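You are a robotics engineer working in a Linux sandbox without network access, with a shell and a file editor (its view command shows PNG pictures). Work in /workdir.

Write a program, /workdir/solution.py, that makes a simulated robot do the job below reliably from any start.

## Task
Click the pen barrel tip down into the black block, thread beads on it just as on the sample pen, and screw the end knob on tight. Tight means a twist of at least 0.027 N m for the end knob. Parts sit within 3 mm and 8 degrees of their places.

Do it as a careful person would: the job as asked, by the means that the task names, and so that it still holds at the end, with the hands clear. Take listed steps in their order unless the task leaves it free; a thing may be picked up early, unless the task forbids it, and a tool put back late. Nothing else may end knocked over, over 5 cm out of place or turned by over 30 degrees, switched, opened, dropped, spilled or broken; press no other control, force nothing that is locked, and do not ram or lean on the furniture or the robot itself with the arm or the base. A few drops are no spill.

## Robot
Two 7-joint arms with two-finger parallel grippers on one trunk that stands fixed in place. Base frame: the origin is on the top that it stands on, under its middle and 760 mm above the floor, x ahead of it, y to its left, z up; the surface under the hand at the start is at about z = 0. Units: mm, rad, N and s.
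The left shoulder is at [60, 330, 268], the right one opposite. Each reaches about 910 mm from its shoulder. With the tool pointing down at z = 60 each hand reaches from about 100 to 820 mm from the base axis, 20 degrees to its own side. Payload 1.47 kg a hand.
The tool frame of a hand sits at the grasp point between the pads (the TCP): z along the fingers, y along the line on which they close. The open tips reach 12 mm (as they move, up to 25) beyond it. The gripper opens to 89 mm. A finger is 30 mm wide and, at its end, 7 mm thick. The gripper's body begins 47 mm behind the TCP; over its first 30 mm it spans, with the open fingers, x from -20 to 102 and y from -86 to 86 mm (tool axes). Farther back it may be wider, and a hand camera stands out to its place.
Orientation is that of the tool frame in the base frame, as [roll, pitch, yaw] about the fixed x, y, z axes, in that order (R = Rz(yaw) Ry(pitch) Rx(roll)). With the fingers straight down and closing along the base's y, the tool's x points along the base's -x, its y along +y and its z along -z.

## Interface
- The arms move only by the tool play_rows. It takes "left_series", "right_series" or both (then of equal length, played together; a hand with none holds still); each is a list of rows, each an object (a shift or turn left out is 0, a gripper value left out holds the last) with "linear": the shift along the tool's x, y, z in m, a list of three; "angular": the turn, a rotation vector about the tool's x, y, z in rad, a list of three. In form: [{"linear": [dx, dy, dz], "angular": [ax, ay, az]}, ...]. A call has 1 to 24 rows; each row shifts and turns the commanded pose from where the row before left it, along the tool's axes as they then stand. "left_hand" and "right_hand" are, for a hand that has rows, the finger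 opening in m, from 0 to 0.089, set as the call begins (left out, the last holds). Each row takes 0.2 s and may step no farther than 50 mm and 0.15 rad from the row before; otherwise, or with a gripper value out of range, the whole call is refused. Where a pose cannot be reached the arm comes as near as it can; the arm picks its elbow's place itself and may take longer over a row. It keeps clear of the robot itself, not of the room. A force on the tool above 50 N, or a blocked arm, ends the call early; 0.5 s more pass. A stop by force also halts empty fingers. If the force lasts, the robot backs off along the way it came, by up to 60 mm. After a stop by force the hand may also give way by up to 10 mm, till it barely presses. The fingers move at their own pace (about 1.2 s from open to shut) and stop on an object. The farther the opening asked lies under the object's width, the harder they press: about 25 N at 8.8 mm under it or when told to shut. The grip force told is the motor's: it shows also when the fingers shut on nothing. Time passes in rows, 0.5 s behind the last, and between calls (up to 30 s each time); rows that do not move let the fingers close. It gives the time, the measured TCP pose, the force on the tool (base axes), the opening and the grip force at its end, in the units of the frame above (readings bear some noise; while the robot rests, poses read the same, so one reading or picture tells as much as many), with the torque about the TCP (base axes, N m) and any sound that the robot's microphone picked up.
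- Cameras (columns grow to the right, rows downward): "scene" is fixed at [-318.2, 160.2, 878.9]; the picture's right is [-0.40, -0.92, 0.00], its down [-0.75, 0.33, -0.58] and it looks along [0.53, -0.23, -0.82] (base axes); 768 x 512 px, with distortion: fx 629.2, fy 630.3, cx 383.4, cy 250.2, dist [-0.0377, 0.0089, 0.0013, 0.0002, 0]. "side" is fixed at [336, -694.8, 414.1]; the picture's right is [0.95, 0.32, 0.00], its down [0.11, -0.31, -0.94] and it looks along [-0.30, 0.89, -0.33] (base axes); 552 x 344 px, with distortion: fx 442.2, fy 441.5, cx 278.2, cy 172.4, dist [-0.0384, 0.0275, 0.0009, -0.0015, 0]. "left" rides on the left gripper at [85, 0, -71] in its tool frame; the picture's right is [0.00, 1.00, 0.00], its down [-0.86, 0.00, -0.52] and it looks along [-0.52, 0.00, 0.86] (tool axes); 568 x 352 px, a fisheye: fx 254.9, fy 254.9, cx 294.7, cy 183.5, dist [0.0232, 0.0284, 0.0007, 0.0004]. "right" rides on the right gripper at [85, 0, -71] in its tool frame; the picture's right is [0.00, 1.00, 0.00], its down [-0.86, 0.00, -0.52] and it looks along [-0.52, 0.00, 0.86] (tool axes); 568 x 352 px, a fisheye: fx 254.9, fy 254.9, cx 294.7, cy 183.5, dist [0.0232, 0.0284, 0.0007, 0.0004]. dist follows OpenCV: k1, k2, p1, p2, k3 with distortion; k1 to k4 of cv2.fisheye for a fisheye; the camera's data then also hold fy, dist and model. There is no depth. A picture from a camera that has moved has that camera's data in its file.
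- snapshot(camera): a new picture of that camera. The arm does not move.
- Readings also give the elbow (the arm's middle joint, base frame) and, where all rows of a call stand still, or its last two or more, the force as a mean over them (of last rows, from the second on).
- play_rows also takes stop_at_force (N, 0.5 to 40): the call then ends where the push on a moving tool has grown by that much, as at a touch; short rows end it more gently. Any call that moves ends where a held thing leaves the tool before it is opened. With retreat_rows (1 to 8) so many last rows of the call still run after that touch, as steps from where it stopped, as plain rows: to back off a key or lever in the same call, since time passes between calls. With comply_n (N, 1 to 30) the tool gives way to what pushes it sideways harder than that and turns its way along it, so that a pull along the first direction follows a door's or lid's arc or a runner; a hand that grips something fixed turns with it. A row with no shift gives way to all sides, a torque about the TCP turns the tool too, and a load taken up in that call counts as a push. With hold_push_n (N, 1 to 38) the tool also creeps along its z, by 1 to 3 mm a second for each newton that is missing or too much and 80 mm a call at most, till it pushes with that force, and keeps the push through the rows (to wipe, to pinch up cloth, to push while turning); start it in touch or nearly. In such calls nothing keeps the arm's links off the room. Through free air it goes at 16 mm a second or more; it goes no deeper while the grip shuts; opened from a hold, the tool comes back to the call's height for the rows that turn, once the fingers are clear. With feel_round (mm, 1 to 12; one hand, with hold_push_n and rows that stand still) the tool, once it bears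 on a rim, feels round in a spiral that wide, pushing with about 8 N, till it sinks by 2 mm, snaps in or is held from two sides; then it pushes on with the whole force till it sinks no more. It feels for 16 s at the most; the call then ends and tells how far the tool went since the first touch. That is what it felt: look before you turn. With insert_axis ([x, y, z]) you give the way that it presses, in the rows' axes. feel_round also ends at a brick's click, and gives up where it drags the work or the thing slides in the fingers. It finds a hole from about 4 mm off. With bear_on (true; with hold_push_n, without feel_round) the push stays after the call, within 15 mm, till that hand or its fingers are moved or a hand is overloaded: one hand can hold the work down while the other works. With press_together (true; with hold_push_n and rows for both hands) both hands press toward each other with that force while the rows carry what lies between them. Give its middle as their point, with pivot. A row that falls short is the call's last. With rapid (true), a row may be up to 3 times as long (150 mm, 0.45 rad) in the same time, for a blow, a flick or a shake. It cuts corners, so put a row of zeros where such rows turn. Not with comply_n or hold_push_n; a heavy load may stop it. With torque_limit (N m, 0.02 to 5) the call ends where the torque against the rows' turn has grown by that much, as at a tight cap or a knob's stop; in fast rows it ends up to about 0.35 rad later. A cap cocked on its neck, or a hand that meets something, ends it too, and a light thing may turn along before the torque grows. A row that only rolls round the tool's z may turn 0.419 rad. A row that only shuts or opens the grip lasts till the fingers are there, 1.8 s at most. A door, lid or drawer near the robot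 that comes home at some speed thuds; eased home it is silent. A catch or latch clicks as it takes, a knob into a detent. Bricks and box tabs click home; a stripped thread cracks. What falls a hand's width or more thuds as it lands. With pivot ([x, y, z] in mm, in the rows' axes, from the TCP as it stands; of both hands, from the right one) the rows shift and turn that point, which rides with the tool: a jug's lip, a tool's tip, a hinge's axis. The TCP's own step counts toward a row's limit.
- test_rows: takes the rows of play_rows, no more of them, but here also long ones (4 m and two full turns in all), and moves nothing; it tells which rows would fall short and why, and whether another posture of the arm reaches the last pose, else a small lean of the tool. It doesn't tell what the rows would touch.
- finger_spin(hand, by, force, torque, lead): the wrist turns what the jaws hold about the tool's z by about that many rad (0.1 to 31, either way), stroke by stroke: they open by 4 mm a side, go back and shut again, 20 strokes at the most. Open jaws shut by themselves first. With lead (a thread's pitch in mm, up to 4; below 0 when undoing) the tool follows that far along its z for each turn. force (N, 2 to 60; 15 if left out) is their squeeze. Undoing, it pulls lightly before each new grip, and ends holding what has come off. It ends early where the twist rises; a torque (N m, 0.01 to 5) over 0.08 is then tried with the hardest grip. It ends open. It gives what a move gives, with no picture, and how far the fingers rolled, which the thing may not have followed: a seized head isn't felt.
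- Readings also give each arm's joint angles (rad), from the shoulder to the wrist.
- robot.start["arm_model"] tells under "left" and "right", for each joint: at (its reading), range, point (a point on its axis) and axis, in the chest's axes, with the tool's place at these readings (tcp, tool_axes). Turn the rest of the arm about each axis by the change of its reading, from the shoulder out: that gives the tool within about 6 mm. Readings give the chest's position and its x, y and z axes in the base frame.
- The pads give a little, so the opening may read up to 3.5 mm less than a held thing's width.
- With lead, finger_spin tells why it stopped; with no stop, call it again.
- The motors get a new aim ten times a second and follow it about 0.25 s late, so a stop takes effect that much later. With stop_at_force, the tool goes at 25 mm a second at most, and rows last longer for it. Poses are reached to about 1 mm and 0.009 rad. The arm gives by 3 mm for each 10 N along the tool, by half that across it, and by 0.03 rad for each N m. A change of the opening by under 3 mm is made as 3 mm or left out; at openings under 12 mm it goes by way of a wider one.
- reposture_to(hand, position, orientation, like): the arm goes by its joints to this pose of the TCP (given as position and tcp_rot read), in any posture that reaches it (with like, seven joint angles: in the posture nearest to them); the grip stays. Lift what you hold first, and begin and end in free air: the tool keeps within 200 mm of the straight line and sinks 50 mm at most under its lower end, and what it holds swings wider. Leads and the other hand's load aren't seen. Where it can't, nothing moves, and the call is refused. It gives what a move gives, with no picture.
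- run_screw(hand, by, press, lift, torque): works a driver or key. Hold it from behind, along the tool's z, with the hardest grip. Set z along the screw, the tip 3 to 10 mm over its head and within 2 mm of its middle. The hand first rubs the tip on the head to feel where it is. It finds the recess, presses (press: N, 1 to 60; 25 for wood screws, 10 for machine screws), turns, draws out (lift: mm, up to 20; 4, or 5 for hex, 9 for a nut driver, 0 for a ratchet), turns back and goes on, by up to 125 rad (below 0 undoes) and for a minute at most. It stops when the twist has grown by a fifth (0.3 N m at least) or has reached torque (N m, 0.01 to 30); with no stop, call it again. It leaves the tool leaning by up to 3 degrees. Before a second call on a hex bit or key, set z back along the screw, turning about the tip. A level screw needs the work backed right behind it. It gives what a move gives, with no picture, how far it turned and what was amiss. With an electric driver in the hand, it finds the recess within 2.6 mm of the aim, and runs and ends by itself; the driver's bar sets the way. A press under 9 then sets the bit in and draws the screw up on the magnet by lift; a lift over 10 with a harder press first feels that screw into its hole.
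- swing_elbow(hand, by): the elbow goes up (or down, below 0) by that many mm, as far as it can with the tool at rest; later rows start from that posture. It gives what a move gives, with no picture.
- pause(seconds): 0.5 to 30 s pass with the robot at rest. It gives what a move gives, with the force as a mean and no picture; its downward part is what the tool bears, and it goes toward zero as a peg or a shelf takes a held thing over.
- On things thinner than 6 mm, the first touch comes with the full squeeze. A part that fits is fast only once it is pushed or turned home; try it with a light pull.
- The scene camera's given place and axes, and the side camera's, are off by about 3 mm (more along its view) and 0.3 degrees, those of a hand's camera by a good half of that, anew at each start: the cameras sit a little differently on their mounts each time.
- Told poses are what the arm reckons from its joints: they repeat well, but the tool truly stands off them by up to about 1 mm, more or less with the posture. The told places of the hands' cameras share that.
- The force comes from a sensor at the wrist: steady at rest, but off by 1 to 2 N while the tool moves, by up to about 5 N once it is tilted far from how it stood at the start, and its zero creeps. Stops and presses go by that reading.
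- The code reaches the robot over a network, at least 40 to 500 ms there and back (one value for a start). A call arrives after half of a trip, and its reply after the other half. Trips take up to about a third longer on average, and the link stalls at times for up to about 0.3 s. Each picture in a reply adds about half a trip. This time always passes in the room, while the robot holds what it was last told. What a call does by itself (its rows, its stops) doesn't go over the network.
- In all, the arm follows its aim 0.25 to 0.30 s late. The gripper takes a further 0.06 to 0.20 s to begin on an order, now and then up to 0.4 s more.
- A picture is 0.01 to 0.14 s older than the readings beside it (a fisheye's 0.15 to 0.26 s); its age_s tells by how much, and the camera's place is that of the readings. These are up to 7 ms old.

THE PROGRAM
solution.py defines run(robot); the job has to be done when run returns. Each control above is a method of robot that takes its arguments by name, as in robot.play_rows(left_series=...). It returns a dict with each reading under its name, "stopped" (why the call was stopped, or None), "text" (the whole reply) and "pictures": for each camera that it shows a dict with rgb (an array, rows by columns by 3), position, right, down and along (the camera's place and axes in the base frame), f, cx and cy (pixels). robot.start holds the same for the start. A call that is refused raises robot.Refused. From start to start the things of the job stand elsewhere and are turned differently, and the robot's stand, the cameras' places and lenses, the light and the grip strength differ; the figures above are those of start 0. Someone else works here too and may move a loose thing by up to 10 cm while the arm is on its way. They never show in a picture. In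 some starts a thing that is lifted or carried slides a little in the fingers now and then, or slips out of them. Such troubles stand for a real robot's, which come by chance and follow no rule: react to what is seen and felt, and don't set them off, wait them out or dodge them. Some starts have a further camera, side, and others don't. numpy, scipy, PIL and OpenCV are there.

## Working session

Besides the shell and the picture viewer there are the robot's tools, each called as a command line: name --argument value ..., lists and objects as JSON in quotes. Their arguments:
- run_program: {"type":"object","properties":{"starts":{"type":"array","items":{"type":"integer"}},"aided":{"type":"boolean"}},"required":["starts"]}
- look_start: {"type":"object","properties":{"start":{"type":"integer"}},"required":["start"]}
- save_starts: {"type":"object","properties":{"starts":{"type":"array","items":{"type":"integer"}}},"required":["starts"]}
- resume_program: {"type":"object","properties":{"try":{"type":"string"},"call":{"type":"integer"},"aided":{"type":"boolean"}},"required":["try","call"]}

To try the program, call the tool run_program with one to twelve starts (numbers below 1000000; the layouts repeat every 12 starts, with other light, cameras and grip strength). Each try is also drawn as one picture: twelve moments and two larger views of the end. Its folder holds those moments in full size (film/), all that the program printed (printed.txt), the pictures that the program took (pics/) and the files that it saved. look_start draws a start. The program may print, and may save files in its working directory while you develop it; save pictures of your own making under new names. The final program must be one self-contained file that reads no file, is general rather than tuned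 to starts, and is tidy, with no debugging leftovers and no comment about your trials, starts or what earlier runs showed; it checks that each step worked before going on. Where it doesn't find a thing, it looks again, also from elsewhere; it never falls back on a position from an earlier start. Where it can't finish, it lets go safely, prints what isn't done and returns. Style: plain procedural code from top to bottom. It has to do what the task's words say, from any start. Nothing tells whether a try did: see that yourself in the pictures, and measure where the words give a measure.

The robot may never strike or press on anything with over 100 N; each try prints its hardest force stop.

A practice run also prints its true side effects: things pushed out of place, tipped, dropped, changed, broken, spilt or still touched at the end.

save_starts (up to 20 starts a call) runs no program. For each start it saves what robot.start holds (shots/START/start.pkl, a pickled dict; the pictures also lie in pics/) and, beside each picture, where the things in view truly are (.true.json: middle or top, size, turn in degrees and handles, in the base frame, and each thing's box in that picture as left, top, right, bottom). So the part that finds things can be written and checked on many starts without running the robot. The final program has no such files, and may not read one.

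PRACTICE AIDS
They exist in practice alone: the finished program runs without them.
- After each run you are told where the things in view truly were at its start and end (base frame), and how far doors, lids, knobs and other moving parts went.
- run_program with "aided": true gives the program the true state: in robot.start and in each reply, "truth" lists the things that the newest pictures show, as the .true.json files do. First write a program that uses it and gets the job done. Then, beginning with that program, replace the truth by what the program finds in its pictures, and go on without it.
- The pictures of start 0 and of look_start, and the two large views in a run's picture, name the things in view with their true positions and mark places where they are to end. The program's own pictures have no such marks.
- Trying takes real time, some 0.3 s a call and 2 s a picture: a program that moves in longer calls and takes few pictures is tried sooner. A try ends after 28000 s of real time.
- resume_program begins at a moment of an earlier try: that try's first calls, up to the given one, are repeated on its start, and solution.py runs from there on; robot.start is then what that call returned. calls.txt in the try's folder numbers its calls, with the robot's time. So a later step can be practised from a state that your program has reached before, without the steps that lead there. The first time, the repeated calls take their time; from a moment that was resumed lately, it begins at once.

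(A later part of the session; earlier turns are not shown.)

```bash
cd /workdir && wc -l src/*.py && cat mk.sh && cat src/a_head.py src/b_kin.py src/c_move.py
```

```text
   19 src/a_head.py
  146 src/b_kin.py
  272 src/c_move.py
   76 src/d_see.py
   17 src/e_mount.py
  100 src/f_parts.py
  133 src/g_things.py
   19 src/h_rod.py
   49 src/i_read.py
   52 src/j_barrel.py
   98 src/k_loose.py
  141 src/l_look.py
  149 src/m_seat.py
  285 src/n_pick.py
  224 src/o_thread.py
 1780 total
#!/bin/bash
cd /workdir; cat src/*.py "$@" > solution.py; python3 -m py_compile solution.py
"""Assemble a beaded pen: seat the barrel in the block, thread the beads as on the sample, screw the knob on.

Lengths are in mm and in the base frame unless a name says otherwise; azimuths and leans are in degrees.
"""
import cv2
import numpy as np
from scipy import ndimage
from scipy.optimize import linear_sum_assignment
from scipy.spatial.transform import Rotation

UP = np.array([0.0, 0.0, 1.0])
OTHER = {"left": "right", "right": "left"}
SIDE = {"left": 1.0, "right": -1.0}


class Trouble(Exception):
    """A step cannot be done."""


# ---------------------------------------------------------------- arm geometry

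# Joint places of the right arm stretched straight up, from its shoulder; the left arm is its mirror image.
JOINTS = np.array([[0, 0, 0], [0, 0, 0], [0, 0, 293], [52.5, 0, 293],
                   [-25, 0, 635.5], [-25, 0, 635.5], [-101, 0, 732.5]])
TCP_STRETCHED = np.array([-101, 0, 882.3])
JOINT_LOW = np.array([-3.054, -2.024, -3.054, -0.052, -3.054, -1.658, -3.054])
JOINT_HIGH = np.array([3.054, 2.059, 3.054, 3.159, 3.054, 3.106, 3.054])
ARM_FOOT = [10, 30, 70, 100, 155], [63, 65, 65, 52, 45]  # heights, and the radius to keep out of at each
TIP = 25.0  # how far the nearly shut fingers reach past the TCP

# Balls that cover the links: link, x, y, z, radius.
LINK_BALLS = np.array([
    [1, 0, 0, -110, 44], [1, 0, -10, -60, 45], [1, 0, -22, 0, 46],
    [2, 0, 25, 0, 47], [2, 0, 76, 0, 48], [2, 0, 78, 55, 48], [2, 0, 76, 108, 48], [2, 0, 38, 108, 47],
    [2, 0, 0, 108, 48], [2, 0, 0, 150, 47],
    [3, 0, 0, 190, 47], [3, 12, 5, 240, 47], [3, 52.5, 15, 293, 46],
    [4, 52.5, -30, 293, 44], [4, 52.5, -72, 293, 42], [4, 25, -72, 335, 42], [4, -10, -68, 380, 42],
    [4, -25, -30, 400, 42], [4, -25, 0, 410, 42], [4, -25, 0, 450, 40],
    [5, -25, 0, 490, 40], [5, -25, -20, 525, 40], [5, -25, -55, 560, 36], [5, -25, -68, 600, 34],
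    [5, -25, -62, 635.5, 38],
    [6, -25, -15, 635.5, 40], [6, -25, 12, 635.5, 38], [6, -63, 0, 630, 42], [6, -101, 0, 625, 40],
    [6, -65, 0, 665, 38], [6, -101, 0, 665, 39], [6, -101, 0, 700, 39]])
# Balls that cover the gripper and its camera, in the tool frame: x, y, z, radius.
HAND_BALLS = np.array(
    [[0, 0, -160, 39], [0, 47, -163, 10], [0, -47, -163, 10], [0, 16, -125, 37], [0, -16, -125, 37],
     [2, 20, -95, 33], [2, -20, -95, 33], [5, 26, -64, 28], [5, -26, -64, 28], [5, 0, -64, 27],
     [-40, 0, -88, 21], [-40, 0, -104, 21], [93, 0, -78, 21], [70, 0, -98, 10], [52, 0, -110, 10]], float)


def hand_balls(gap):
    """The gripper's balls with the fingers at this opening."""
    half = gap / 2
    back = 12 * (gap / 89) ** 2
    knuckle = 50 + 0.3 * gap
    one = [[0, knuckle, -42, 9], [0, half + 26, -25, 11], [0, half + 10, -25, 14]]
    one += [[x, half + 7, z - back, 8] for x in (-8, 8) for z in (-4, 7)]
    one += [[x, half + 3.5, TIP - 4 - back, 4.5] for x in (-11, 0, 11)]
    one = np.array(one, float)
    return np.vstack([HAND_BALLS, one, one * [1, -1, 1, 1]])


def link_frames(hand, q):
    """Rotation and shift of each link against the stretched arm, for joint angles of shape (..., 7)."""
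    q = np.asarray(q, float)
    rot = np.broadcast_to(np.eye(3), q.shape[:-1] + (3, 3))
    shift = np.broadcast_to([60, 330 * SIDE[hand], 268.0], q.shape[:-1] + (3,))
    rots, shifts = [rot], [shift]
    for i in range(7):
        c, s = np.cos(q[..., i]), np.sin(q[..., i])
        turn = np.zeros(rot.shape)
        if i % 2 == 0:
            s = -SIDE[hand] * s
            turn[..., 0, 0], turn[..., 0, 1], turn[..., 1, 0], turn[..., 1, 1], turn[..., 2, 2] = c, -s, s, c, 1
        else:
            turn[..., 0, 0], turn[..., 0, 2], turn[..., 2, 0], turn[..., 2, 2], turn[..., 1, 1] = c, s, -s, c, 1
        new = rot @ turn
        shift = shift + (rot - new) @ JOINTS[i]
        rot = new
        rots.append(rot)
        shifts.append(shift)
    return np.stack(rots, -3), np.stack(shifts, -2)


def tool_pose(hand, q):
    rots, shifts = link_frames(hand, q)
    return rots[..., 7, :, :] @ TCP_STRETCHED + shifts[..., 7, :], rots[..., 7, :, :] * [-1, -1, 1]


def solve_joints(hand, q, place, axes, rounds=25):
    """The joint angles nearest to q that give a tool pose, as the arm itself picks them, and the miss in mm."""
    q = np.array(q, float)
    spin = np.array([[0, 0, -SIDE[hand]] if i % 2 == 0 else [0, 1, 0] for i in range(7)])
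    for _ in range(rounds + 1):
        rots, shifts = link_frames(hand, q)
        at = rots[..., 7, :, :] @ TCP_STRETCHED + shifts[..., 7, :]
        twist = axes @ np.swapaxes(rots[..., 7, :, :] * [-1, -1, 1], -1, -2)
        turn = Rotation.from_matrix(twist.reshape(-1, 3, 3)).as_rotvec().reshape(at.shape)
        error = np.concatenate([(place - at) / 300, turn], -1)
        miss = 300 * np.linalg.norm(error, axis=-1)
        if miss.max() < 0.05:
            break
        axis = np.einsum("...jab,jb->...ja", rots[..., :7, :, :], spin)
        point = np.einsum("...jab,jb->...ja", rots[..., :7, :, :], JOINTS) + shifts[..., :7, :]
        columns = np.concatenate([np.cross(axis, at[..., None, :] - point) / 300, axis], -1)
        gram = np.swapaxes(columns, -1, -2) @ columns + 1e-4 * np.eye(6)
        step = (columns @ np.linalg.solve(gram, error[..., None]))[..., 0]
        q += step / np.maximum(1, np.abs(step).max(-1, keepdims=True) / 0.3)
    return q, miss


def arm_balls(hand, q, gap, load=None):
    """Centres and radii of the balls of an arm, its gripper and what it holds."""
    rots, shifts = link_frames(hand, q)
    link = LINK_BALLS[:, 0].astype(int)
    local = LINK_BALLS[:, 1:4] * [1, -SIDE[hand], 1]
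    arm = np.einsum("...nab,nb->...na", rots[..., link, :, :], local) + shifts[..., link, :]
    tool = hand_balls(gap) if load is None else np.vstack([hand_balls(gap), load])
    held = np.einsum("...ab,nb->...na", rots[..., 7, :, :], tool[:, :3] * [-1, -1, 1] + TCP_STRETCHED)
    return np.concatenate([arm, held + shifts[..., 7:, :]], -2), np.concatenate([LINK_BALLS[:, 4], tool[:, 3]])


def post_distance(points, at, radius, top):
    """Distance from points to an upright cylinder that stands on the table."""
    out = np.hypot(points[..., 0] - at[0], points[..., 1] - at[1]) - radius
    over = points[..., 2] - top
    return np.hypot(np.maximum(out, 0), np.maximum(over, 0)) + np.minimum(np.maximum(out, over), 0)


def box_distance(points, middle, half, yaw=0.0):
    d = np.abs((points - middle) @ about_z(yaw)) - half
    return np.linalg.norm(np.maximum(d, 0), axis=-1) + np.minimum(d.max(-1), 0)


def trunk_distance(points):
    """Distance from points to the mast, with its plate and foot, and to the feet of the arms."""
    lean = np.array([-0.235, 0, 0.972])
    d = points - [0, 0, 112]
    pole = np.linalg.norm(d - np.maximum(d @ lean, 0)[..., None] * lean, axis=-1) - 22
    parts = [pole, box_distance(points, [-20, 0, 102], [92, 28, 11]), box_distance(points, [-72, 2, 112], [36, 36, 21]),
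             post_distance(points, (0, 0), 51, 52), post_distance(points, (0, 0), 42, 92)]
    for y in (330, -330):
        parts.append(post_distance(points, (60, y), np.interp(points[..., 2], *ARM_FOOT), 155))
        parts.append(box_distance(points, [0, y, 25], [40, 30, 25]))
    return np.min(parts, 0)


def about_z(degrees):
    return Rotation.from_euler("z", degrees, degrees=True).as_matrix()


def heading(degrees):
    return np.array([np.cos(np.radians(degrees)), np.sin(np.radians(degrees)), 0.0])


def azimuth(v):
    return np.degrees(np.arctan2(v[1], v[0]))


def tool_axes(toward, lean=0.0):
    """Fingers down, the camera's side toward an azimuth, the hand leaning over to that side."""
    c, s = np.cos(np.radians(lean)), np.sin(np.radians(lean))
    x, z = heading(toward) * c - UP * s, -heading(toward) * s - UP * c
    return np.stack([x, np.cross(z, x), z], 1)


# ---------------------------------------------------------------- planning and moving

NOW = {}    # the newest readings
ROOM = {}   # name: (middle, half sizes, yaw) of the things that the arms keep clear of
LOAD = {}   # hand: balls of what it holds, in the tool frame
TAKEN = {}  # hand: the way down by which it took what it holds
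SLIPS = []  # the places where a thing left a hand by itself
PARK = np.array([-1.57, 0.1, 1.0, 1.7, 0, 1.4, 1.5])  # a posture out of the other arm's way


def note(reply):
    NOW.update({key: value for key, value in reply.items() if key != "pictures"})
    for hand in list(LOAD):
        if gap(hand) < 3 or "left the tool" in (reply.get("stopped") or ""):
            del LOAD[hand]
            SLIPS.append(pose(hand)[0] * [1, 1, 0])
            log('SLIP', pose(hand)[0], reply.get("stopped"))  #DEV
    return reply


def pose(hand):
    return np.array(NOW[hand + "_position"], float), Rotation.from_euler("xyz", NOW[hand + "_tcp_rot"]).as_matrix()


def joints(hand):
    return np.array(NOW[hand + "_joint angles"], float)


def gap(hand):
    return NOW[hand + "_finger_gap"]


def force(hand):
    return np.array(NOW[hand + "_force"], float)


def clearance(hand, q, opening, spare=(), other=None):
    """The least room that an arm has in postures q, with less asked of the fingers; they may touch things named in spare."""
    points, radii = arm_balls(hand, q, opening, LOAD.get(hand))
    link = np.concatenate([LINK_BALLS[:, 0], np.full(len(radii) - len(LINK_BALLS), 7)])
    slim = np.arange(len(radii)) >= len(LINK_BALLS) + len(HAND_BALLS)
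    room = np.where(link >= 3, trunk_distance(points) - radii + 8 * slim, 999)
    room = np.minimum(room, np.where(slim, 999, points[..., 2] - radii - np.where(link < 7, 60, 15)))
    clutter = np.maximum(np.abs(points[..., 1]) - 420, points[..., 0] - 640) > 0
    room = np.minimum(room, np.where(clutter, points[..., 2] - radii - 280, 999))
    for name, box in ROOM.items():
        room = np.minimum(room, box_distance(points, *box) - radii + 5 * (link == 7) + (999 if name in spare else 8) * slim)
    least = room.min(-1)
    if other is None:
        other = (joints(OTHER[hand]), gap(OTHER[hand]))
    far_points, far_radii = arm_balls(OTHER[hand], *other, LOAD.get(OTHER[hand]))
    far_points, far_radii = far_points.astype(np.float32), far_radii.astype(np.float32)
    outer = points[..., link >= 3, :].astype(np.float32)
    apart = (outer ** 2).sum(-1)[..., None] + (far_points ** 2).sum(-1) - 2 * outer @ far_points.T
    apart = (np.sqrt(np.maximum(apart, 0)) - far_radii).min(-1) - radii[link >= 3]
    own = np.linalg.norm(points[..., link >= 6, None, :] - points[..., None, link <= 2, :], axis=-1)
    own = (own - radii[link <= 2]).min(-1) - radii[link >= 6]
    return np.minimum(least, np.minimum(apart.min(-1) - 10, own.min(-1)))


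def joint_room(q):
    return np.minimum(q - JOINT_LOW, JOINT_HIGH - q).min(-1)


def first_guesses(hand, place, axes):
    """Rough postures for a tool pose, with the elbow swung various ways."""
    wrist = place - 247 * axes[:, 2] - [60, 330 * SIDE[hand], 268]
    face = -SIDE[hand] * np.arctan2(wrist[1], wrist[0])
    guesses = [[face + swing, bend, roll, 1.9, 0, 1.2, 0] for swing, bend, roll in
               [(0, 0.2, 0), (-0.6, 0.4, 0.7), (-1.1, 0.7, 1.3), (-1.6, 0.5, 1.8), (0.6, 0.4, -0.7),
                (0.6, -0.5, -0.5), (-0.6, -0.5, 0.5), (-1.4, -0.4, 1.4), (-2.2, 0.3, 2.2)]]
    guesses = np.array(guesses, float)
    _, now = tool_pose(hand, guesses)
    level = Rotation.from_matrix(np.swapaxes(now, 1, 2) @ axes).as_quat()
    spin = 2 * np.arctan2(level[:, 2], level[:, 3])
    guesses[:, 6] = (-SIDE[hand] * spin + np.pi) % (2 * np.pi) - np.pi
    return guesses


def plan(hand, ways, opening, spare=(), enough=30.0, other=None):
    """Rate ways (lists of tool poses), each from several postures. Gives (score, way's index, first posture), best first."""
    if not ways:
        return []
    q = np.concatenate([first_guesses(hand, *way[0]) for way in ways])
    which = np.repeat(np.arange(len(ways)), len(q) // len(ways))
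    places = np.array([[p for p, _ in way] for way in ways], float)[which]
    axes = np.array([[a for _, a in way] for way in ways])[which]
    q, miss = solve_joints(hand, q, places[:, 0], axes[:, 0], 40)
    q = (q + np.pi) % (2 * np.pi) - np.pi
    keep = (miss < 1) & (joint_room(q) > 0.1)
    if not keep.any():
        return []
    q, which, places, axes = q[keep], which[keep], places[keep], axes[keep]
    first = q.copy()
    score = np.minimum(clearance(hand, q, opening, spare, other), enough)
    slack = joint_room(q)
    for k in range(1, places.shape[1]):
        turn = Rotation.from_matrix(np.swapaxes(axes[:, k - 1], 1, 2) @ axes[:, k]).as_rotvec()
        shift = places[:, k] - places[:, k - 1]
        count = int(max(np.linalg.norm(shift, axis=1).max() / 30, np.linalg.norm(turn, axis=1).max() / 0.15)) + 1
        for part in np.arange(1, count + 1) / count:
            q, miss = solve_joints(hand, q, places[:, k - 1] + part * shift,
                                   axes[:, k - 1] @ Rotation.from_rotvec(part * turn).as_matrix(), 3)
            score = np.minimum(score, clearance(hand, q, opening, spare, other) - miss)
            slack = np.minimum(slack, joint_room(q))
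    score -= 200 * np.maximum(0.2 - slack, 0) + np.abs(q - first).max(1) + 0.5 * np.abs(first - joints(hand)).max(1)
    return [(score[i], which[i], first[i]) for i in np.argsort(-score)]


def rows_between(start, end, step=40.0, turn=0.14):
    (p0, a0), (p1, a1) = start, end
    spin = Rotation.from_matrix(a0.T @ a1).as_rotvec()
    count = int(max(np.linalg.norm(p1 - p0) / step, np.linalg.norm(spin) / turn)) + 1
    return [{"linear": ((p1 - p0) @ a0 @ Rotation.from_rotvec(spin * k / count).as_matrix() / count / 1000).tolist(),
             "angular": (spin / count).tolist()} for k in range(count)]


def play(robot, hand, rows, opening=None, **more):
    """Play rows on one hand; gives the reason for an early end, or None."""
    if opening is not None:
        more[hand + "_hand"] = opening / 1000
    for k in range(0, len(rows), 24):
        reply = note(robot.play_rows(**{hand + "_series": rows[k:k + 24]}, **more))
        if reply["stopped"]:
            return reply["stopped"]
    return None


def move(robot, hand, place, axes=None, step=40.0, **more):
    """Move the tool along a straight line."""
    start = pose(hand)
    end = (np.asarray(place, float), start[1] if axes is None else axes)
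    return play(robot, hand, rows_between(start, end, step), **more)


def shift(robot, hand, by, **more):
    return move(robot, hand, pose(hand)[0] + by, **more)


def settle(robot, hand, place, axes, **more):
    """Come down to a pose in two legs: the arm ignores very short moves, so the second leg takes out the first's miss."""
    return move(robot, hand, place + 3 * UP, axes, **more) or move(robot, hand, place, axes, **more)


def set_fingers(robot, hand, opening):
    play(robot, hand, [{}], opening)


def reposture(robot, hand, goal, depth=0):
    """Go straight by the joints, in legs short enough that the tool swings little."""
    start = joints(hand)
    places, axes = tool_pose(hand, np.linspace(start, goal, 9))
    swing = np.linalg.norm(places - np.linspace(places[0], places[-1], 9), axis=1).max()
    if swing < 120 and places[:, 2].min() > min(places[0, 2], places[-1, 2]) - 30:
        try:
            return note(robot.reposture_to(hand=hand, position=places[-1].tolist(), like=list(map(float, goal)),
                                           orientation=Rotation.from_matrix(axes[-1]).as_euler("xyz").tolist()))["stopped"]
        except robot.Refused:
            pass
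    if depth == 3:
        return "no way"
    return reposture(robot, hand, (start + goal) / 2, depth + 1) or reposture(robot, hand, goal, depth + 1)


def leg_room(hand, start, end, lowest):
    """Postures along a straight leg by the joints, and the room in each; the tool is to stay about as high as lowest."""
    q = np.linspace(start, end, int(np.abs(end - start).max() / 0.07) + 2)
    return q, np.min([clearance(hand, q, gap(hand)), 30 + tool_pose(hand, q)[0][:, 2] - lowest, 500 * joint_room(q)], 0)


def detour(hand, start, goal, wanted, lowest):
    """A route through random postures, grown from both its ends till they meet and then cut short; or None."""
    chance = np.random.default_rng(0)
    trees = [[[start]], [[goal]]]
    for k in range(400):
        target = (start + goal) / 2 + chance.normal(0, 0.3 + k / 400, 7)
        for routes in (trees[k % 2], trees[1 - k % 2]):
            route = min(routes, key=lambda route: np.linalg.norm(route[-1] - target))
            q, room = leg_room(hand, route[-1], target, lowest)
            free = np.cumprod(room[1:] >= wanted).sum()
            target = q[free]
            routes.append(route + [target])
        if free == len(q) - 1:
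            stops, route = trees[0][-1][1:] + trees[1][-1][-2::-1], [start]
            while stops:
                clear = [i for i, stop in enumerate(stops) if leg_room(hand, route[-1], stop, lowest)[1].min() >= wanted]
                route.append(stops[max(clear, default=0)])
                stops = stops[max(clear, default=0) + 1:]
            return route
    return None


def travel(robot, hand, goal):
    """Take the arm to a posture, by a detour if the direct way is not clear. Gives the reason for an early end, or None."""
    start, goal = joints(hand), np.asarray(goal, float)
    between = np.linspace(start, goal, 4)
    places, axes = tool_pose(hand, between)
    lowest = min(places[0, 2], places[-1, 2], 200)
    wanted = min(24, leg_room(hand, start, goal, lowest)[1][[0, -1]].min() - 1)
    line = np.linspace(places[0], places[-1], 4)[1:3]
    route, most = None, -np.inf
    for out in (None, [0, 0, 0], [0, 0, 60], [70, 0, 40], [140, 0, 60], [70, 0, 130], [220, 0, 100]):
        stops = [start, *(solve_joints(hand, between[1:3], line + out, axes[1:3])[0] if out else []), goal]
        room = min(leg_room(hand, *leg, lowest)[1].min() for leg in zip(stops, stops[1:]))
        if room > most:
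            route, most = stops, room
        if room >= wanted:
            break
    if most < min(wanted, 14):
        route = detour(hand, start, goal, min(wanted, 14), lowest) or detour(hand, start, goal, min(wanted, 7), lowest)
        log('detour', hand, most, wanted, route and len(route))  #DEV
    if not route:
        return "no way"
    for stop in route[1:]:
        stopped = reposture(robot, hand, stop)
        if stopped:
            log('travel stopped', stopped)  #DEV
            return stopped
    return None


def arrived(hand, place, axes, within=3.0):
    at, now = pose(hand)
    return np.linalg.norm(at - place) < within and Rotation.from_matrix(now.T @ axes).magnitude() < 0.04


def in_reach(robot, hand, way):
    """Whether the arm, which keeps a margin of its own from the robot's body, would follow a way from where it stands."""
    stops = [pose(hand), *way[1:]]
    rows = [row for start, end in zip(stops, stops[1:]) for row in rows_between(start, end)]
    text = robot.test_rows(**{hand + "_series": rows})["text"]
    if "fall short" in text: log('unreachable', text[:150])  #DEV
    return "fall short" not in text


def go(robot, hand, ways, spare=(), least=12.0, tested=False):
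    """Take a hand to the start of the best of some ways, and give that way; None if there is none."""
    failed, barred = 0, []
    for score, which, posture in plan(hand, ways, gap(hand), spare):
        if score < least or failed == 4:
            break
        if which in barred:
            continue
        if not travel(robot, hand, posture) and arrived(hand, *ways[which][0], within=10):
            log('go', hand, 'score %.0f az %.0f' % (score, azimuth(ways[which][0][1][:, 0])))  #DEV
            if score < 17: log('tight', score, least)  #DEV
            if not tested or in_reach(robot, hand, ways[which]):
                return ways[which]
            barred.append(which)
        failed += 1
    return None


def park(robot, hand):
    if np.abs(joints(hand) - PARK).max() > 0.1 and travel(robot, hand, PARK):
        raise Trouble(f"the {hand} arm cannot get out of the way")


def touch_down(robot, hand, most, push=2.0):
    """Go down slowly until the hand meets something, and tell whether it did."""
    return shift(robot, hand, -most * UP, step=1.2, stop_at_force=push) is not None


def open_fingers(robot, hand, opening):
    LOAD.pop(hand, None)
    set_fingers(robot, hand, opening)


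def holds(hand):
    return hand in LOAD
```

```bash
cd /workdir && cat src/k_loose.py src/l_look.py
```

```text
# ---------------------------------------------------------------- seeing the loose parts

WORK = {}  # what has been found: the sample, the mat, the block, the barrel, the rod's tip and the loose parts
TUMBLED = [tilted(tilt, toward) for tilt in (50, 90, 130) for toward in range(0, 360, 30)] + [-UP]  # axes of fallen parts
FREE_BEHIND_SAMPLE = 80.0  # farther back the table is full of other things


def solids():
    """The boxes that a loose part may lie on or beside."""
    return [(WORK["mat"][:3] - MAT_HALF * UP, MAT_HALF, WORK["mat"][3]), *ROOM.values()]


def floor_under(points):
    """The height of the table, the mat, the block or the stand under points."""
    level = points * [1, 1, 0]
    return np.max([(box_distance(level + middle * UP, middle, half, yaw) < 0) * 2 * half[2]
                   for middle, half, yaw in solids() if half[2] < 40], 0)


def solid_distance(points):
    return np.min([trunk_distance(points)] + [box_distance(points, *box) for box in ROOM.values()], 0)


def unhidden(view, points):
    """Whether a view shows the points of a grid, with nothing known standing in front of them."""
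    coarse = points[::4, ::4, None]
    free = solid_distance(coarse + unit(view["eye"] - coarse) * np.arange(6, 190, 12)[:, None]).min(-1) > 0
    return in_sight(view, points) & np.kron(free, np.ones((4, 4), bool))[:points.shape[0], :points.shape[1]]


def on_felt(points, margin=8):
    return box_distance(points * [1, 1, 0], WORK["mat"][:3] * [1, 1, 0], MAT_HALF - [margin, margin, 0], WORK["mat"][3]) < 0


def examine(views, foot, span, axes=()):
    """A loose part near a foot: its middle, rating and axis as each kind, upright or along one of some axes; and its tint."""
    fits = {}
    for kind in PROFILE:
        tried = [(*fit_part(views, kind, foot + rest_height(kind, axis) * UP, span, axis), axis)
                 for axis in (UP, *axes) if kind == "knob" or axis[2] > -0.1]
        fits[kind] = max(tried, key=lambda fit: fit[1] + 0.25 * (fit[2][2] == 1))
    kind = max(fits, key=lambda kind: fits[kind][1])
    middle, rating, axis = fits[kind]
    return {"fits": fits, "foot": np.array([*middle[:2], foot[2]]), "rating": rating, "tint": part_tint(views, middle),
            "closed": np.mean([closed_outline(view, kind, middle, axis) for view in views]),
            "laid out": axis[2] == 1 and on_felt(middle)}


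def count_near(foot, feet, within=5):
    return sum(np.linalg.norm((foot - other)[:2]) < within for other in feet)


def may_have_fallen(foot):
    return "standing" in WORK and not count_near(foot, WORK["standing"], 12)


def find_parts(views, middle, half=140):
    """The loose parts within half of a place, in x and y."""
    ratings = 0
    for height in (3, 7):
        points = lattice(middle[0] + np.arange(-half, half), middle[1] + np.arange(-half, half), height)
        points[..., 2] += floor_under(points)
        sights = [unhidden(view, points) for view in views]
        total = sum(roundness(view, points) * sight for view, sight in zip(views, sights))
        ratings = np.maximum(ratings, total / np.maximum(sum(sights), 1.5))
    ratings *= (solid_distance(points) > 4) & (points[..., 0] < WORK["sample"][0] + FREE_BEHIND_SAMPLE)
    parts = []
    for i in peaks(ratings, 13, 22):
        seeing, foot = [view for view, sight in zip(views, sights) if sight[i]], points[i] - 7 * UP
        if seeing and ratings[i] > 0.45:
            part = examine(seeing, foot, 3)
            if may_have_fallen(part["foot"]) and part["closed"] > -0.4:
                part = examine(seeing, foot, 3, TUMBLED)
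            if part["rating"] > 0.55 and (part["laid out"] or part["closed"] > 0.1):
                parts.append(part)
    return parts


def misfit(wanted, part):
    """How badly a part matches a wanted (kind, tint)."""
    kind, colour = wanted
    rating = part["fits"][kind][1]
    return np.linalg.norm(colour - part["tint"]) / 20 + 1.5 * (part["rating"] - rating) + 2 * max(1.4 - rating, 0)


def doubt(part):
    """What speaks against a part: that nothing could be taken from its place before, or a broken outline at an odd place."""
    misses = count_near(part["foot"], WORK["misses"])
    return 0.5 * min(misses, 2) if part["laid out"] else 0.5 * misses + 1.5 * max(0.7 - part["closed"], 0)


def match(wanted, parts):
    """For each wanted (kind, tint) the part that is to be it, or None."""
    costs = np.full((len(wanted), len(parts) + len(wanted)), WORST_MISFIT)
    costs[:, :len(parts)] = [[misfit(one, part) + doubt(part) for part in parts] for one in wanted]
    return [parts[k] if k < len(parts) else None for k in linear_sum_assignment(costs)[1]]


# ---------------------------------------------------------------- looking the work over

def view_of(hand, picture):
    place, axes = pose(hand)
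    if gap(hand) > 88:
        MOUNT[hand] = max(MOUNT.get(hand, (None, -np.inf)), find_mount(picture, place, axes), key=lambda fit: fit[1])
    return make_view(picture, place, axes, MOUNT[hand][0], gap(hand))


def look(robot, hand):
    robot.pause(seconds=0.5)
    return view_of(hand, note(robot.snapshot(camera=hand))["pictures"][hand])


def looking_at(target, distance, toward, slant, aside):
    """The tool pose whose camera has a target amid its free view, from an azimuth and slanting off the vertical."""
    axes = tool_axes(toward, slant - 13)
    eye = target + distance * (np.sin(np.radians(slant)) * heading(toward) + np.cos(np.radians(slant)) * UP)
    return eye - axes @ [85, aside, -71], axes


def view_from(robot, hand, target, distance, azimuths, slant, aside=0):
    """Look at a target from the best of some sides, farther off if need be. Gives a list of one view, or of none."""
    for farther in (0, 40, 90):
        poses = [looking_at(target, distance + farther, toward, slant, aside) for toward in azimuths]
        way = go(robot, hand, [[(place + max(290 - place[2], 0) * UP, axes), (place, axes)] for place, axes in poses], least=19)
        if way:
            move(robot, hand, *way[1])
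            view = look(robot, hand)
            move(robot, hand, *way[0])
            return [view]
    return []


def overview(robot, attempt):
    """Views of the whole work place; each attempt takes them from other sides."""
    park(robot, "left")
    set_fingers(robot, "right", 89)
    turn = (0, 15, -15)[attempt % 3]
    sides = [([150, -40, 0], 410, (170, 180, 190), 0), ([120, 20, 0], 470, (-30, -22), 42), ([120, 40, 0], 470, (22, 14), 42)]
    return [view for target, distance, azimuths, slant in sides
            for view in view_from(robot, "right", np.array(target, float), distance, np.add(azimuths, turn), slant)]


def set_block(top, yaw):
    WORK["block"] = (top, yaw)
    ROOM["block"] = (top * [1, 1, 0.5], np.array([BLOCK_HALF, BLOCK_HALF, BLOCK_TOP / 2]), yaw)


def find_layout(robot):
    """Find the sample, the block, the mat and the barrel."""
    ROOM["unseen"] = (np.array([220, 0, 100]), np.array([200, 240, 100]), 0)
    for attempt in range(3):
        views = overview(robot, attempt)
        if len(views) < 2:
            continue
        foot, sample_rating = find_upright_pen(views, STACK_TOP)
        top, yaw, block_rating = find_block(views)
        mat, mat_rating = find_mat(views)
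        log('layout', foot, sample_rating, top, yaw, block_rating, mat, mat_rating)  #DEV
        if sample_rating > 1.5 and block_rating > 3.5 and mat_rating > 2.4:
            del ROOM["unseen"]
            ROOM["sample"] = (foot + 95 * UP, np.array([8, 8, 95]), 0)
            ROOM["stand"] = (foot + 24 * UP, np.array([32, 32, 24]), 0)
            set_block(top, yaw)
            WORK.update(sample=foot, mat=mat, barrel=find_barrel(views), misses=[])
            return
    raise Trouble("the sample pen, the block or the mat is not to be seen")


def side_views(robot, foot, attempt):
    """Two views of an upright pen from its side."""
    turn = (0, -25, 20)[attempt % 3]
    return [view for azimuths in ((-50, -40, -30), (0, 10, -10))
            for view in view_from(robot, "right", foot * [1, 1, 0] + 140 * UP, 180, np.add(azimuths, turn), 75)]


def views_round(robot, middle, attempt, distance=240):
    """Views of a place from above and from two sides."""
    turn = 40 * attempt
    views = view_from(robot, "right", middle, distance, np.arange(0, 360, 30) + turn / 4, 0)
    for azimuths in (np.arange(-150, -59, 30) + turn, np.arange(-30, 91, 30) + turn):
        free = [toward for toward in azimuths
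                if solid_distance(middle + np.outer(np.arange(20, 200, 10), tilted(20, toward))).min() > 4]
        views += view_from(robot, "right", middle, distance, free or azimuths, 20)
    return views


def look_closer(robot, part, attempt):
    """A part as seen from near by, if the hand can get there; None if it is then not to be seen."""
    views = views_round(robot, part["foot"], attempt, 160)
    if not views:
        return part
    seen = [other for other in find_parts(views, part["foot"], 20) if count_near(other["foot"], [part["foot"]], 9)]
    return max(seen, key=lambda other: other["rating"], default=None)


def all_on_mat(wanted, parts):
    return all(part and part["laid out"] and misfit(one, part) + doubt(part) < 2
               for one, part in zip(wanted, match(wanted, parts)))


def survey(robot, wanted, attempt):
    """Find the mat anew, and the loose parts. If it lacks some, also look where things slipped, and later farther round."""
    parts, views = [], views_round(robot, WORK["mat"][:3], attempt)
    if views:
        mat, rating = max(fit_mat(views, WORK["mat"], [8, 8, 0, 5]), find_mat(views), key=lambda fit: fit[1])
        log('mat', mat, rating)  #DEV
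        if rating > 2.4:
            WORK["mat"] = mat
        parts = find_parts(views, WORK["mat"])
    places = SLIPS[:-3:-1]
    if attempt > 1:
        places.append((places + [WORK["mat"][:3]])[0] + 130 * heading(137 * attempt))
    for place in places:
        views = [] if all_on_mat(wanted, parts) else views_round(robot, place, attempt)
        parts += find_parts(views, place) if views else []
    WORK["parts"] = []
    for part in sorted(parts, key=lambda part: -part["rating"]):
        if not count_near(part["foot"], [other["foot"] for other in WORK["parts"]], 9):
            WORK["parts"].append(part)
    log_parts(wanted)  #DEV


def read_sample(robot):
    """The parts to put on, as (kind, tint) from the barrel up, once the mat is seen to hold them all."""
    for attempt in range(4):
        views = side_views(robot, WORK["sample"], attempt)
        if not views:
            continue
        wanted = read_pen(views, WORK["sample"], STACK_TOP) + [("knob", KNOB_TINT)]
        log('sample', ' '.join('%s%d,%d,%d' % (k[0], *t) for k, t in wanted))  #DEV
        survey(robot, wanted, attempt)
        found = [part for part in match(wanted, WORK["parts"]) if part]
        if all_on_mat(wanted, found) or len(found) > len(wanted) - attempt:
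            WORK["standing"] = [part["foot"] for part in WORK["parts"]]
            WORK["misses"] = 2 * [part["foot"] for part in WORK["parts"] if not any(part is one for one in found)]
            return wanted
    raise Trouble("the loose parts do not match the sample")
```

```bash
cd /workdir && cat src/n_pick.py
```

```text
# ---------------------------------------------------------------- picking up the small parts

PART_OPEN = 23.0
GAPS = {"round": (14.0, 17.0), "spacer": (10.5, 13.9), "knob": (10.5, 13.9)}
AROUND = np.arange(0, 360, 15)
# Grips, as the hand's lean and the tool x at which the part stands between the finger tips.
UPRIGHT_GRIPS = {"round": [(0, 3), (0, -9), (0, 9)], "spacer": [(0, 3), (0, -8), (0, 8)], "knob": [(0, 0)]}
LEANING_GRIPS = [(0, -11.5), (12, 12), (20, 13), (0, 11.5), (-20, -13), (28, 13.5), (-35, -14), (-45, -15)]
LEANS = (-55, 28)  # as far as the hand can lean with its finger tips on the mat


def way_down(foot, toward, lean, ahead):
    """Poses high over a standing part, near it, and round it with the finger tips on its floor."""
    axes = tool_axes(toward, lean)
    place = foot + (15 * abs(axes[2, 0]) + ahead * axes[2, 0]) * UP - axes @ [ahead, 0, TIP]
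    aside = lean * heading(toward)
    return [(place + 250 * UP + 2 * aside, axes), (place + 25 * UP + 0.6 * aside, axes), (place, axes)]


def fingers_fit(place, axes, floor, others, openings=(PART_OPEN, 12)):
    """Whether the fingers at these openings keep clear of the other parts and of what rises from the floor."""
    balls = np.vstack([hand_balls(opening) for opening in openings])
    points = place + balls[:, :3] @ axes.T
    room = [post_distance(points, other["foot"], 10.5, other["foot"][2] + 15) for other in others]
    room += [box_distance(points, *box) - 0.5 for box in solids() if 2 * box[1][2] > floor + 3]
    return (np.array(room) > balls[:, 3]).all()


def ways_down(foot, grip, others, azimuths=AROUND):
    ways = [way_down(foot, toward, *grip) for toward in azimuths]
    return [way for way in ways if fingers_fit(*way[-1], foot[2], others)]


def underfoot(foot):
    """The things that the finger tips have to touch at a foot."""
    return ("block", "stand") if foot[2] > MAT_TOP else ()


def best_score(hand, ways, spare=(), opening=PART_OPEN):
    """The room on the best of some ways once the other arm is parked."""
    return max((score for score, _, _ in plan(hand, ways, opening, spare, other=(PARK, 89))), default=-np.inf)


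def free_spots(kind, others):
    """A few places on the mat, the roomiest first, where an upright right hand can take a part."""
    mat = WORK["mat"]
    spots = lattice(*(np.linspace(15 - half, half - 15, 11) for half in MAT_HALF[:2]), 0).reshape(-1, 3)
    room = (MAT_HALF[:2] - np.abs(spots[:, :2])).min(1) + 10
    spots = spots @ about_z(mat[3]).T + mat[:3]
    room = np.min([room] + [np.linalg.norm(spots - part["foot"], axis=1) for part in WORK["parts"]], 0)
    found = []
    for k in np.argsort(-room):
        if room[k] > 22 and len(found) < 4 and all(np.linalg.norm(spots[k] - spot) > 20 for spot in found):
            if best_score("right", ways_down(spots[k], UPRIGHT_GRIPS[kind][0], others)) > 20:
                found.append(spots[k])
    return found


def foot_of(part, kind):
    return np.array([*part["fits"][kind][0][:2], part["foot"][2]])


def disturb(foot):
    """Note that the part at a foot no longer stands as it was laid out."""
    WORK["standing"] = [other for other in WORK["standing"] if not count_near(other, [foot], 12)]


def come_near(robot, hand, way):
    """Follow a way down to its second pose, the last stretch slowly. Tells whether nothing was met."""
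    (high, _), (near, axes) = way[:2]
    return not (move(robot, hand, 0.8 * near + 0.2 * high, axes) or move(robot, hand, near, axes, stop_at_force=8))


def lower_to_floor(robot, hand, place, axes):
    """Lower the finger tips till they touch. Gives the floor's height against place, or None."""
    if settle(robot, hand, place + 5 * UP, axes, stop_at_force=8) or not touch_down(robot, hand, 10):
        log('no floor', pose(hand)[0] - place, NOW["stopped"])  #DEV
        return None
    return pose(hand)[0][2] - place[2]


def grip_part(robot, hand, way, wanted, part, gaps):
    """From the start of a way down, look at a part again, take it and come back up. Gives where it is held, or None."""
    kind, held = wanted[0], None
    foot, axis = foot_of(part, kind), part["fits"][kind][2]
    near = come_near(robot, hand, way)
    seen = examine([look(robot, hand)], foot, 5, [axis])
    rating = seen["fits"][kind][1]
    log('near', kind, foot_of(seen, kind) - foot, np.array([f[1] for f in seen['fits'].values()]), seen['tint'].round(), 'misfit', misfit(wanted, seen), true_near(seen["fits"][kind][0]))  #DEV
    plain = rating > 0.65 and misfit(wanted, seen) < WORST_MISFIT + 0.5
    if near and arrived(hand, *way[1]) and (plain or count_near(foot, WORK["misses"])):
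        offset = (foot_of(seen, kind) - foot) * np.interp(rating, [1, 2.5], [0, 0.7])
        place, axes = way[2][0] + offset, way[2][1]
        floor = lower_to_floor(robot, hand, place, axes)
        if floor is not None and floor < 3:
            set_fingers(robot, hand, 0)
            disturb(foot)
            log('grip', gap(hand), 'floor', floor, 'now', pose(hand)[0][2] - place[2], force(hand))  #DEV
            if gaps[0] < gap(hand) < gaps[1]:
                held = (foot + offset + (floor + HALF[kind]) * UP - pose(hand)[0]) @ axes * [1, 0, 1]
                LOAD[hand], TAKEN[hand] = np.array([[*held, HALF[kind]]]), way
            else:
                open_fingers(robot, hand, PART_OPEN)
        move(robot, hand, way[1][0] + offset, axes)
    move(robot, hand, *way[0])
    if held is None:
        WORK["misses"].append(foot)
    return held if holds(hand) else None


def set_down(robot, hand, way):
    """From the start of a way down, put what is held on the floor at its end, and go back up."""
    move(robot, hand, *way[1])
    lower_to_floor(robot, hand, *way[2])
    open_fingers(robot, hand, PART_OPEN)
    move(robot, hand, *way[1])
    move(robot, hand, *way[0])


def put_back(robot, hand):
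    """Put what a hand holds down where it came from, or else where the hand is."""
    way = go(robot, hand, [TAKEN[hand]], ("block", "stand"), least=-2)
    if way:
        set_down(robot, hand, way)
    else:
        high = pose(hand)[0]
        shift(robot, hand, -high * UP, step=5, stop_at_force=4)
        open_fingers(robot, hand, PART_OPEN)
        move(robot, hand, high)


def handlings(kind, axis):
    """Ways to move a part: azimuths and a grip to take it, and a lean to put it down. Those that right it come first."""
    righting = []
    for end in (axis, -axis) if kind != "knob" and axis[2] < 0.1 else (axis,):
        tilt = np.degrees(np.arccos(end[2]))
        azimuths = azimuth(end) + np.array([0, -15, 15]) if tilt < 170 else AROUND
        for lean, ahead in LEANING_GRIPS:
            for side, turned in ((0, max(lean - tilt, LEANS[0])), (180, min(lean + tilt, LEANS[1]))):
                if abs(turned - lean) > 45:
                    righting.append((azimuths + side, (lean, ahead), turned))
    righting.sort(key=lambda handling: -abs(handling[2] - handling[1][0]))
    return righting + [(AROUND, grip, grip[0]) for grip in LEANING_GRIPS if abs(grip[0]) <= 20]


def carry_out(robot, hand, least, wanted, part, others):
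    """Carry a part to a free place on the mat, righting it if need be. Tells whether the hand got at it."""
    kind = wanted[0]
    foot, spots = foot_of(part, kind), free_spots(kind, others)
    for azimuths, grip, lean in handlings(kind, part["fits"][kind][2]):
        picks = ways_down(foot, grip, others, azimuths)
        if best_score(hand, picks, underfoot(foot)) < least:
            continue
        puts = [way for spot in spots for way in ways_down(spot, (lean, grip[1]), others)]
        if best_score(hand, puts) < 18:
            continue
        log('carry out', hand, grip, 'put lean', lean, foot, part["fits"][kind][2])  #DEV
        park(robot, OTHER[hand])
        open_fingers(robot, hand, PART_OPEN)
        way = go(robot, hand, picks, underfoot(foot), least - 4, tested=True)
        if way:
            if grip_part(robot, hand, way, wanted, part, (3, 17)) is not None:
                alike = [put for put in puts if put[0][1][:, 1] @ way[0][1][:, 1] > 0.85]
                way = go(robot, hand, alike, least=17, tested=True) or go(robot, hand, puts, tested=True)
                if way and holds(hand):
                    log('put', way[2][0] + way[2][1] @ [grip[1], 0, TIP])  #DEV
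                    set_down(robot, hand, way)
                elif holds(hand):
                    put_back(robot, hand)
            return True
    return False


def openness(foot):
    """How much room a hand has over a foot."""
    return np.minimum(solid_distance(foot + np.outer([20, 60, 100, 140], UP)), 80).mean()


def draws(foot, others):
    """The shifts that slide a part along its floor, past the other parts, to where there is more room; the best first."""
    found = []
    for by in [length * heading(toward) for length in (32, 20) for toward in AROUND]:
        path = foot + np.outer([0.3, 0.6, 1], by)
        level = (floor_under(path[-1] + circle(11, UP, 8)[0]) == foot[2]).all() and (floor_under(path) == foot[2]).all()
        if level and not any(count_near(other["foot"], path, 21) for other in others) and openness(foot + by) > openness(foot) + 6:
            found.append(by)
    return sorted(found, key=lambda by: -openness(foot + by))


def rake_ways(top, floor, by, others):
    """Ways that set the shut fingers, leaning over sideways, with one edge on the top of a part and draw it along."""
    ways = []
    for toward in AROUND:
        out = heading(toward)
        roll = Rotation.from_rotvec(np.radians(36) * heading(toward + 90)).as_matrix()
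        for axes in (roll @ tool_axes(toward + 90), roll @ tool_axes(toward - 90)):
            place = top + 1.5 * out - 7 * roll @ out - (TIP - 2.5) * axes[:, 2]
            if all(fingers_fit(place + part * by, axes, floor, others, [0]) for part in (0, 0.5, 1)):
                ways.append([(place + way, axes) for way in (250 * UP + 70 * out, 25 * UP + 20 * out, 0, by)])
    return ways


def rake_out(robot, hand, least, wanted, part, others):
    """Draw a part that is too close to something for the fingers away from there. Tells whether the hand got at it."""
    kind = wanted[0]
    foot = foot_of(part, kind)
    for by in draws(foot, others)[:8]:
        ways = rake_ways(foot + 2 * rest_height(kind, part["fits"][kind][2]) * UP, foot[2], by, others)
        if best_score(hand, ways, underfoot(foot), 0) < least:
            continue
        log('rake', hand, foot, by)  #DEV
        park(robot, OTHER[hand])
        set_fingers(robot, hand, 0)
        way = go(robot, hand, ways, underfoot(foot), least - 4, tested=True)
        if way:
            place, axes = way[2]
            if come_near(robot, hand, way) and not settle(robot, hand, place + 5 * UP, axes, stop_at_force=8):
                touch_down(robot, hand, 8, 3)
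                rows = [{}] * 4 + rows_between(way[2], way[3], step=2)
                play(robot, hand, rows, hold_push_n=4, insert_axis=(-UP @ axes).tolist())
                log('raked', pose(hand)[0] - place, force(hand), NOW["stopped"])  #DEV
                disturb(foot)
            shift(robot, hand, way[1][0] - place)
            move(robot, hand, *way[0])
            return True
    return False


def bring_out(robot, wanted, part, others, attempt):
    """Move a part that has tumbled, or that an upright right hand cannot get at, to a better place."""
    means = (rake_out, carry_out) if attempt % 3 == 2 else (carry_out, rake_out)
    for least, hand in ((17, "right"), (17, "left"), (9, "right"), (9, "left")):
        if any(handle(robot, hand, least, wanted, part, others) for handle in means):
            return
    log('no handling', part["foot"])  #DEV
    WORK["misses"].append(part["foot"])


def upright_way(robot, kind, part, others):
    """Bring the upright right hand high over a standing part. Gives its way down, or None."""
    foot = foot_of(part, kind)
    for least in (17, 13, 9) if part["fits"][kind][2][2] == 1 else ():
        for grip in UPRIGHT_GRIPS[kind]:
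            way = go(robot, "right", ways_down(foot, grip, others), underfoot(foot), least, tested=True)
            if way:
                return way
    return None


def fetch(robot, still_wanted):
    """Take the first of the parts that are still wanted in an upright right hand and lift it. Gives where it is held."""
    wanted = still_wanted[0]
    kind = wanted[0]
    for attempt in range(14):
        park(robot, "left")
        open_fingers(robot, "right", PART_OPEN)
        if attempt or not WORK["parts"]:
            survey(robot, still_wanted, attempt)
        chosen = match(still_wanted, WORK["parts"])
        alike = [part for one, part in zip(still_wanted, chosen)
                 if part and one[0] == kind and np.linalg.norm(one[1] - wanted[1]) < 12]
        if not alike:
            continue
        part = max(alike, key=lambda part: openness(part["foot"]) - 40 * doubt(part))
        foot = part["foot"]
        rest = [other for other in WORK["parts"] if other is not part]
        others = [other for other in rest if other["closed"] > 0.8 or any(other is one for one in chosen)]
        if may_have_fallen(foot):
            part = look_closer(robot, part, attempt)
            log('closer', foot, part and (part["fits"][kind], misfit(wanted, part), part["closed"], true_near(part["fits"][kind][0])))  #DEV
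            if part is None or misfit(wanted, part) > WORST_MISFIT:
                WORK["misses"] += 2 * [foot]
                continue
        log('fetch', kind, foot_of(part, kind), part["fits"][kind][1:], 'attempt', attempt)  #DEV
        way = upright_way(robot, kind, part, others)
        if not way:
            bring_out(robot, wanted, part, others, attempt)
            continue
        held = grip_part(robot, "right", way, wanted, part, GAPS[kind])
        if held is not None:
            WORK["parts"] = rest
            return held
    raise Trouble(f"the next part ({kind}) cannot be found or taken")
```

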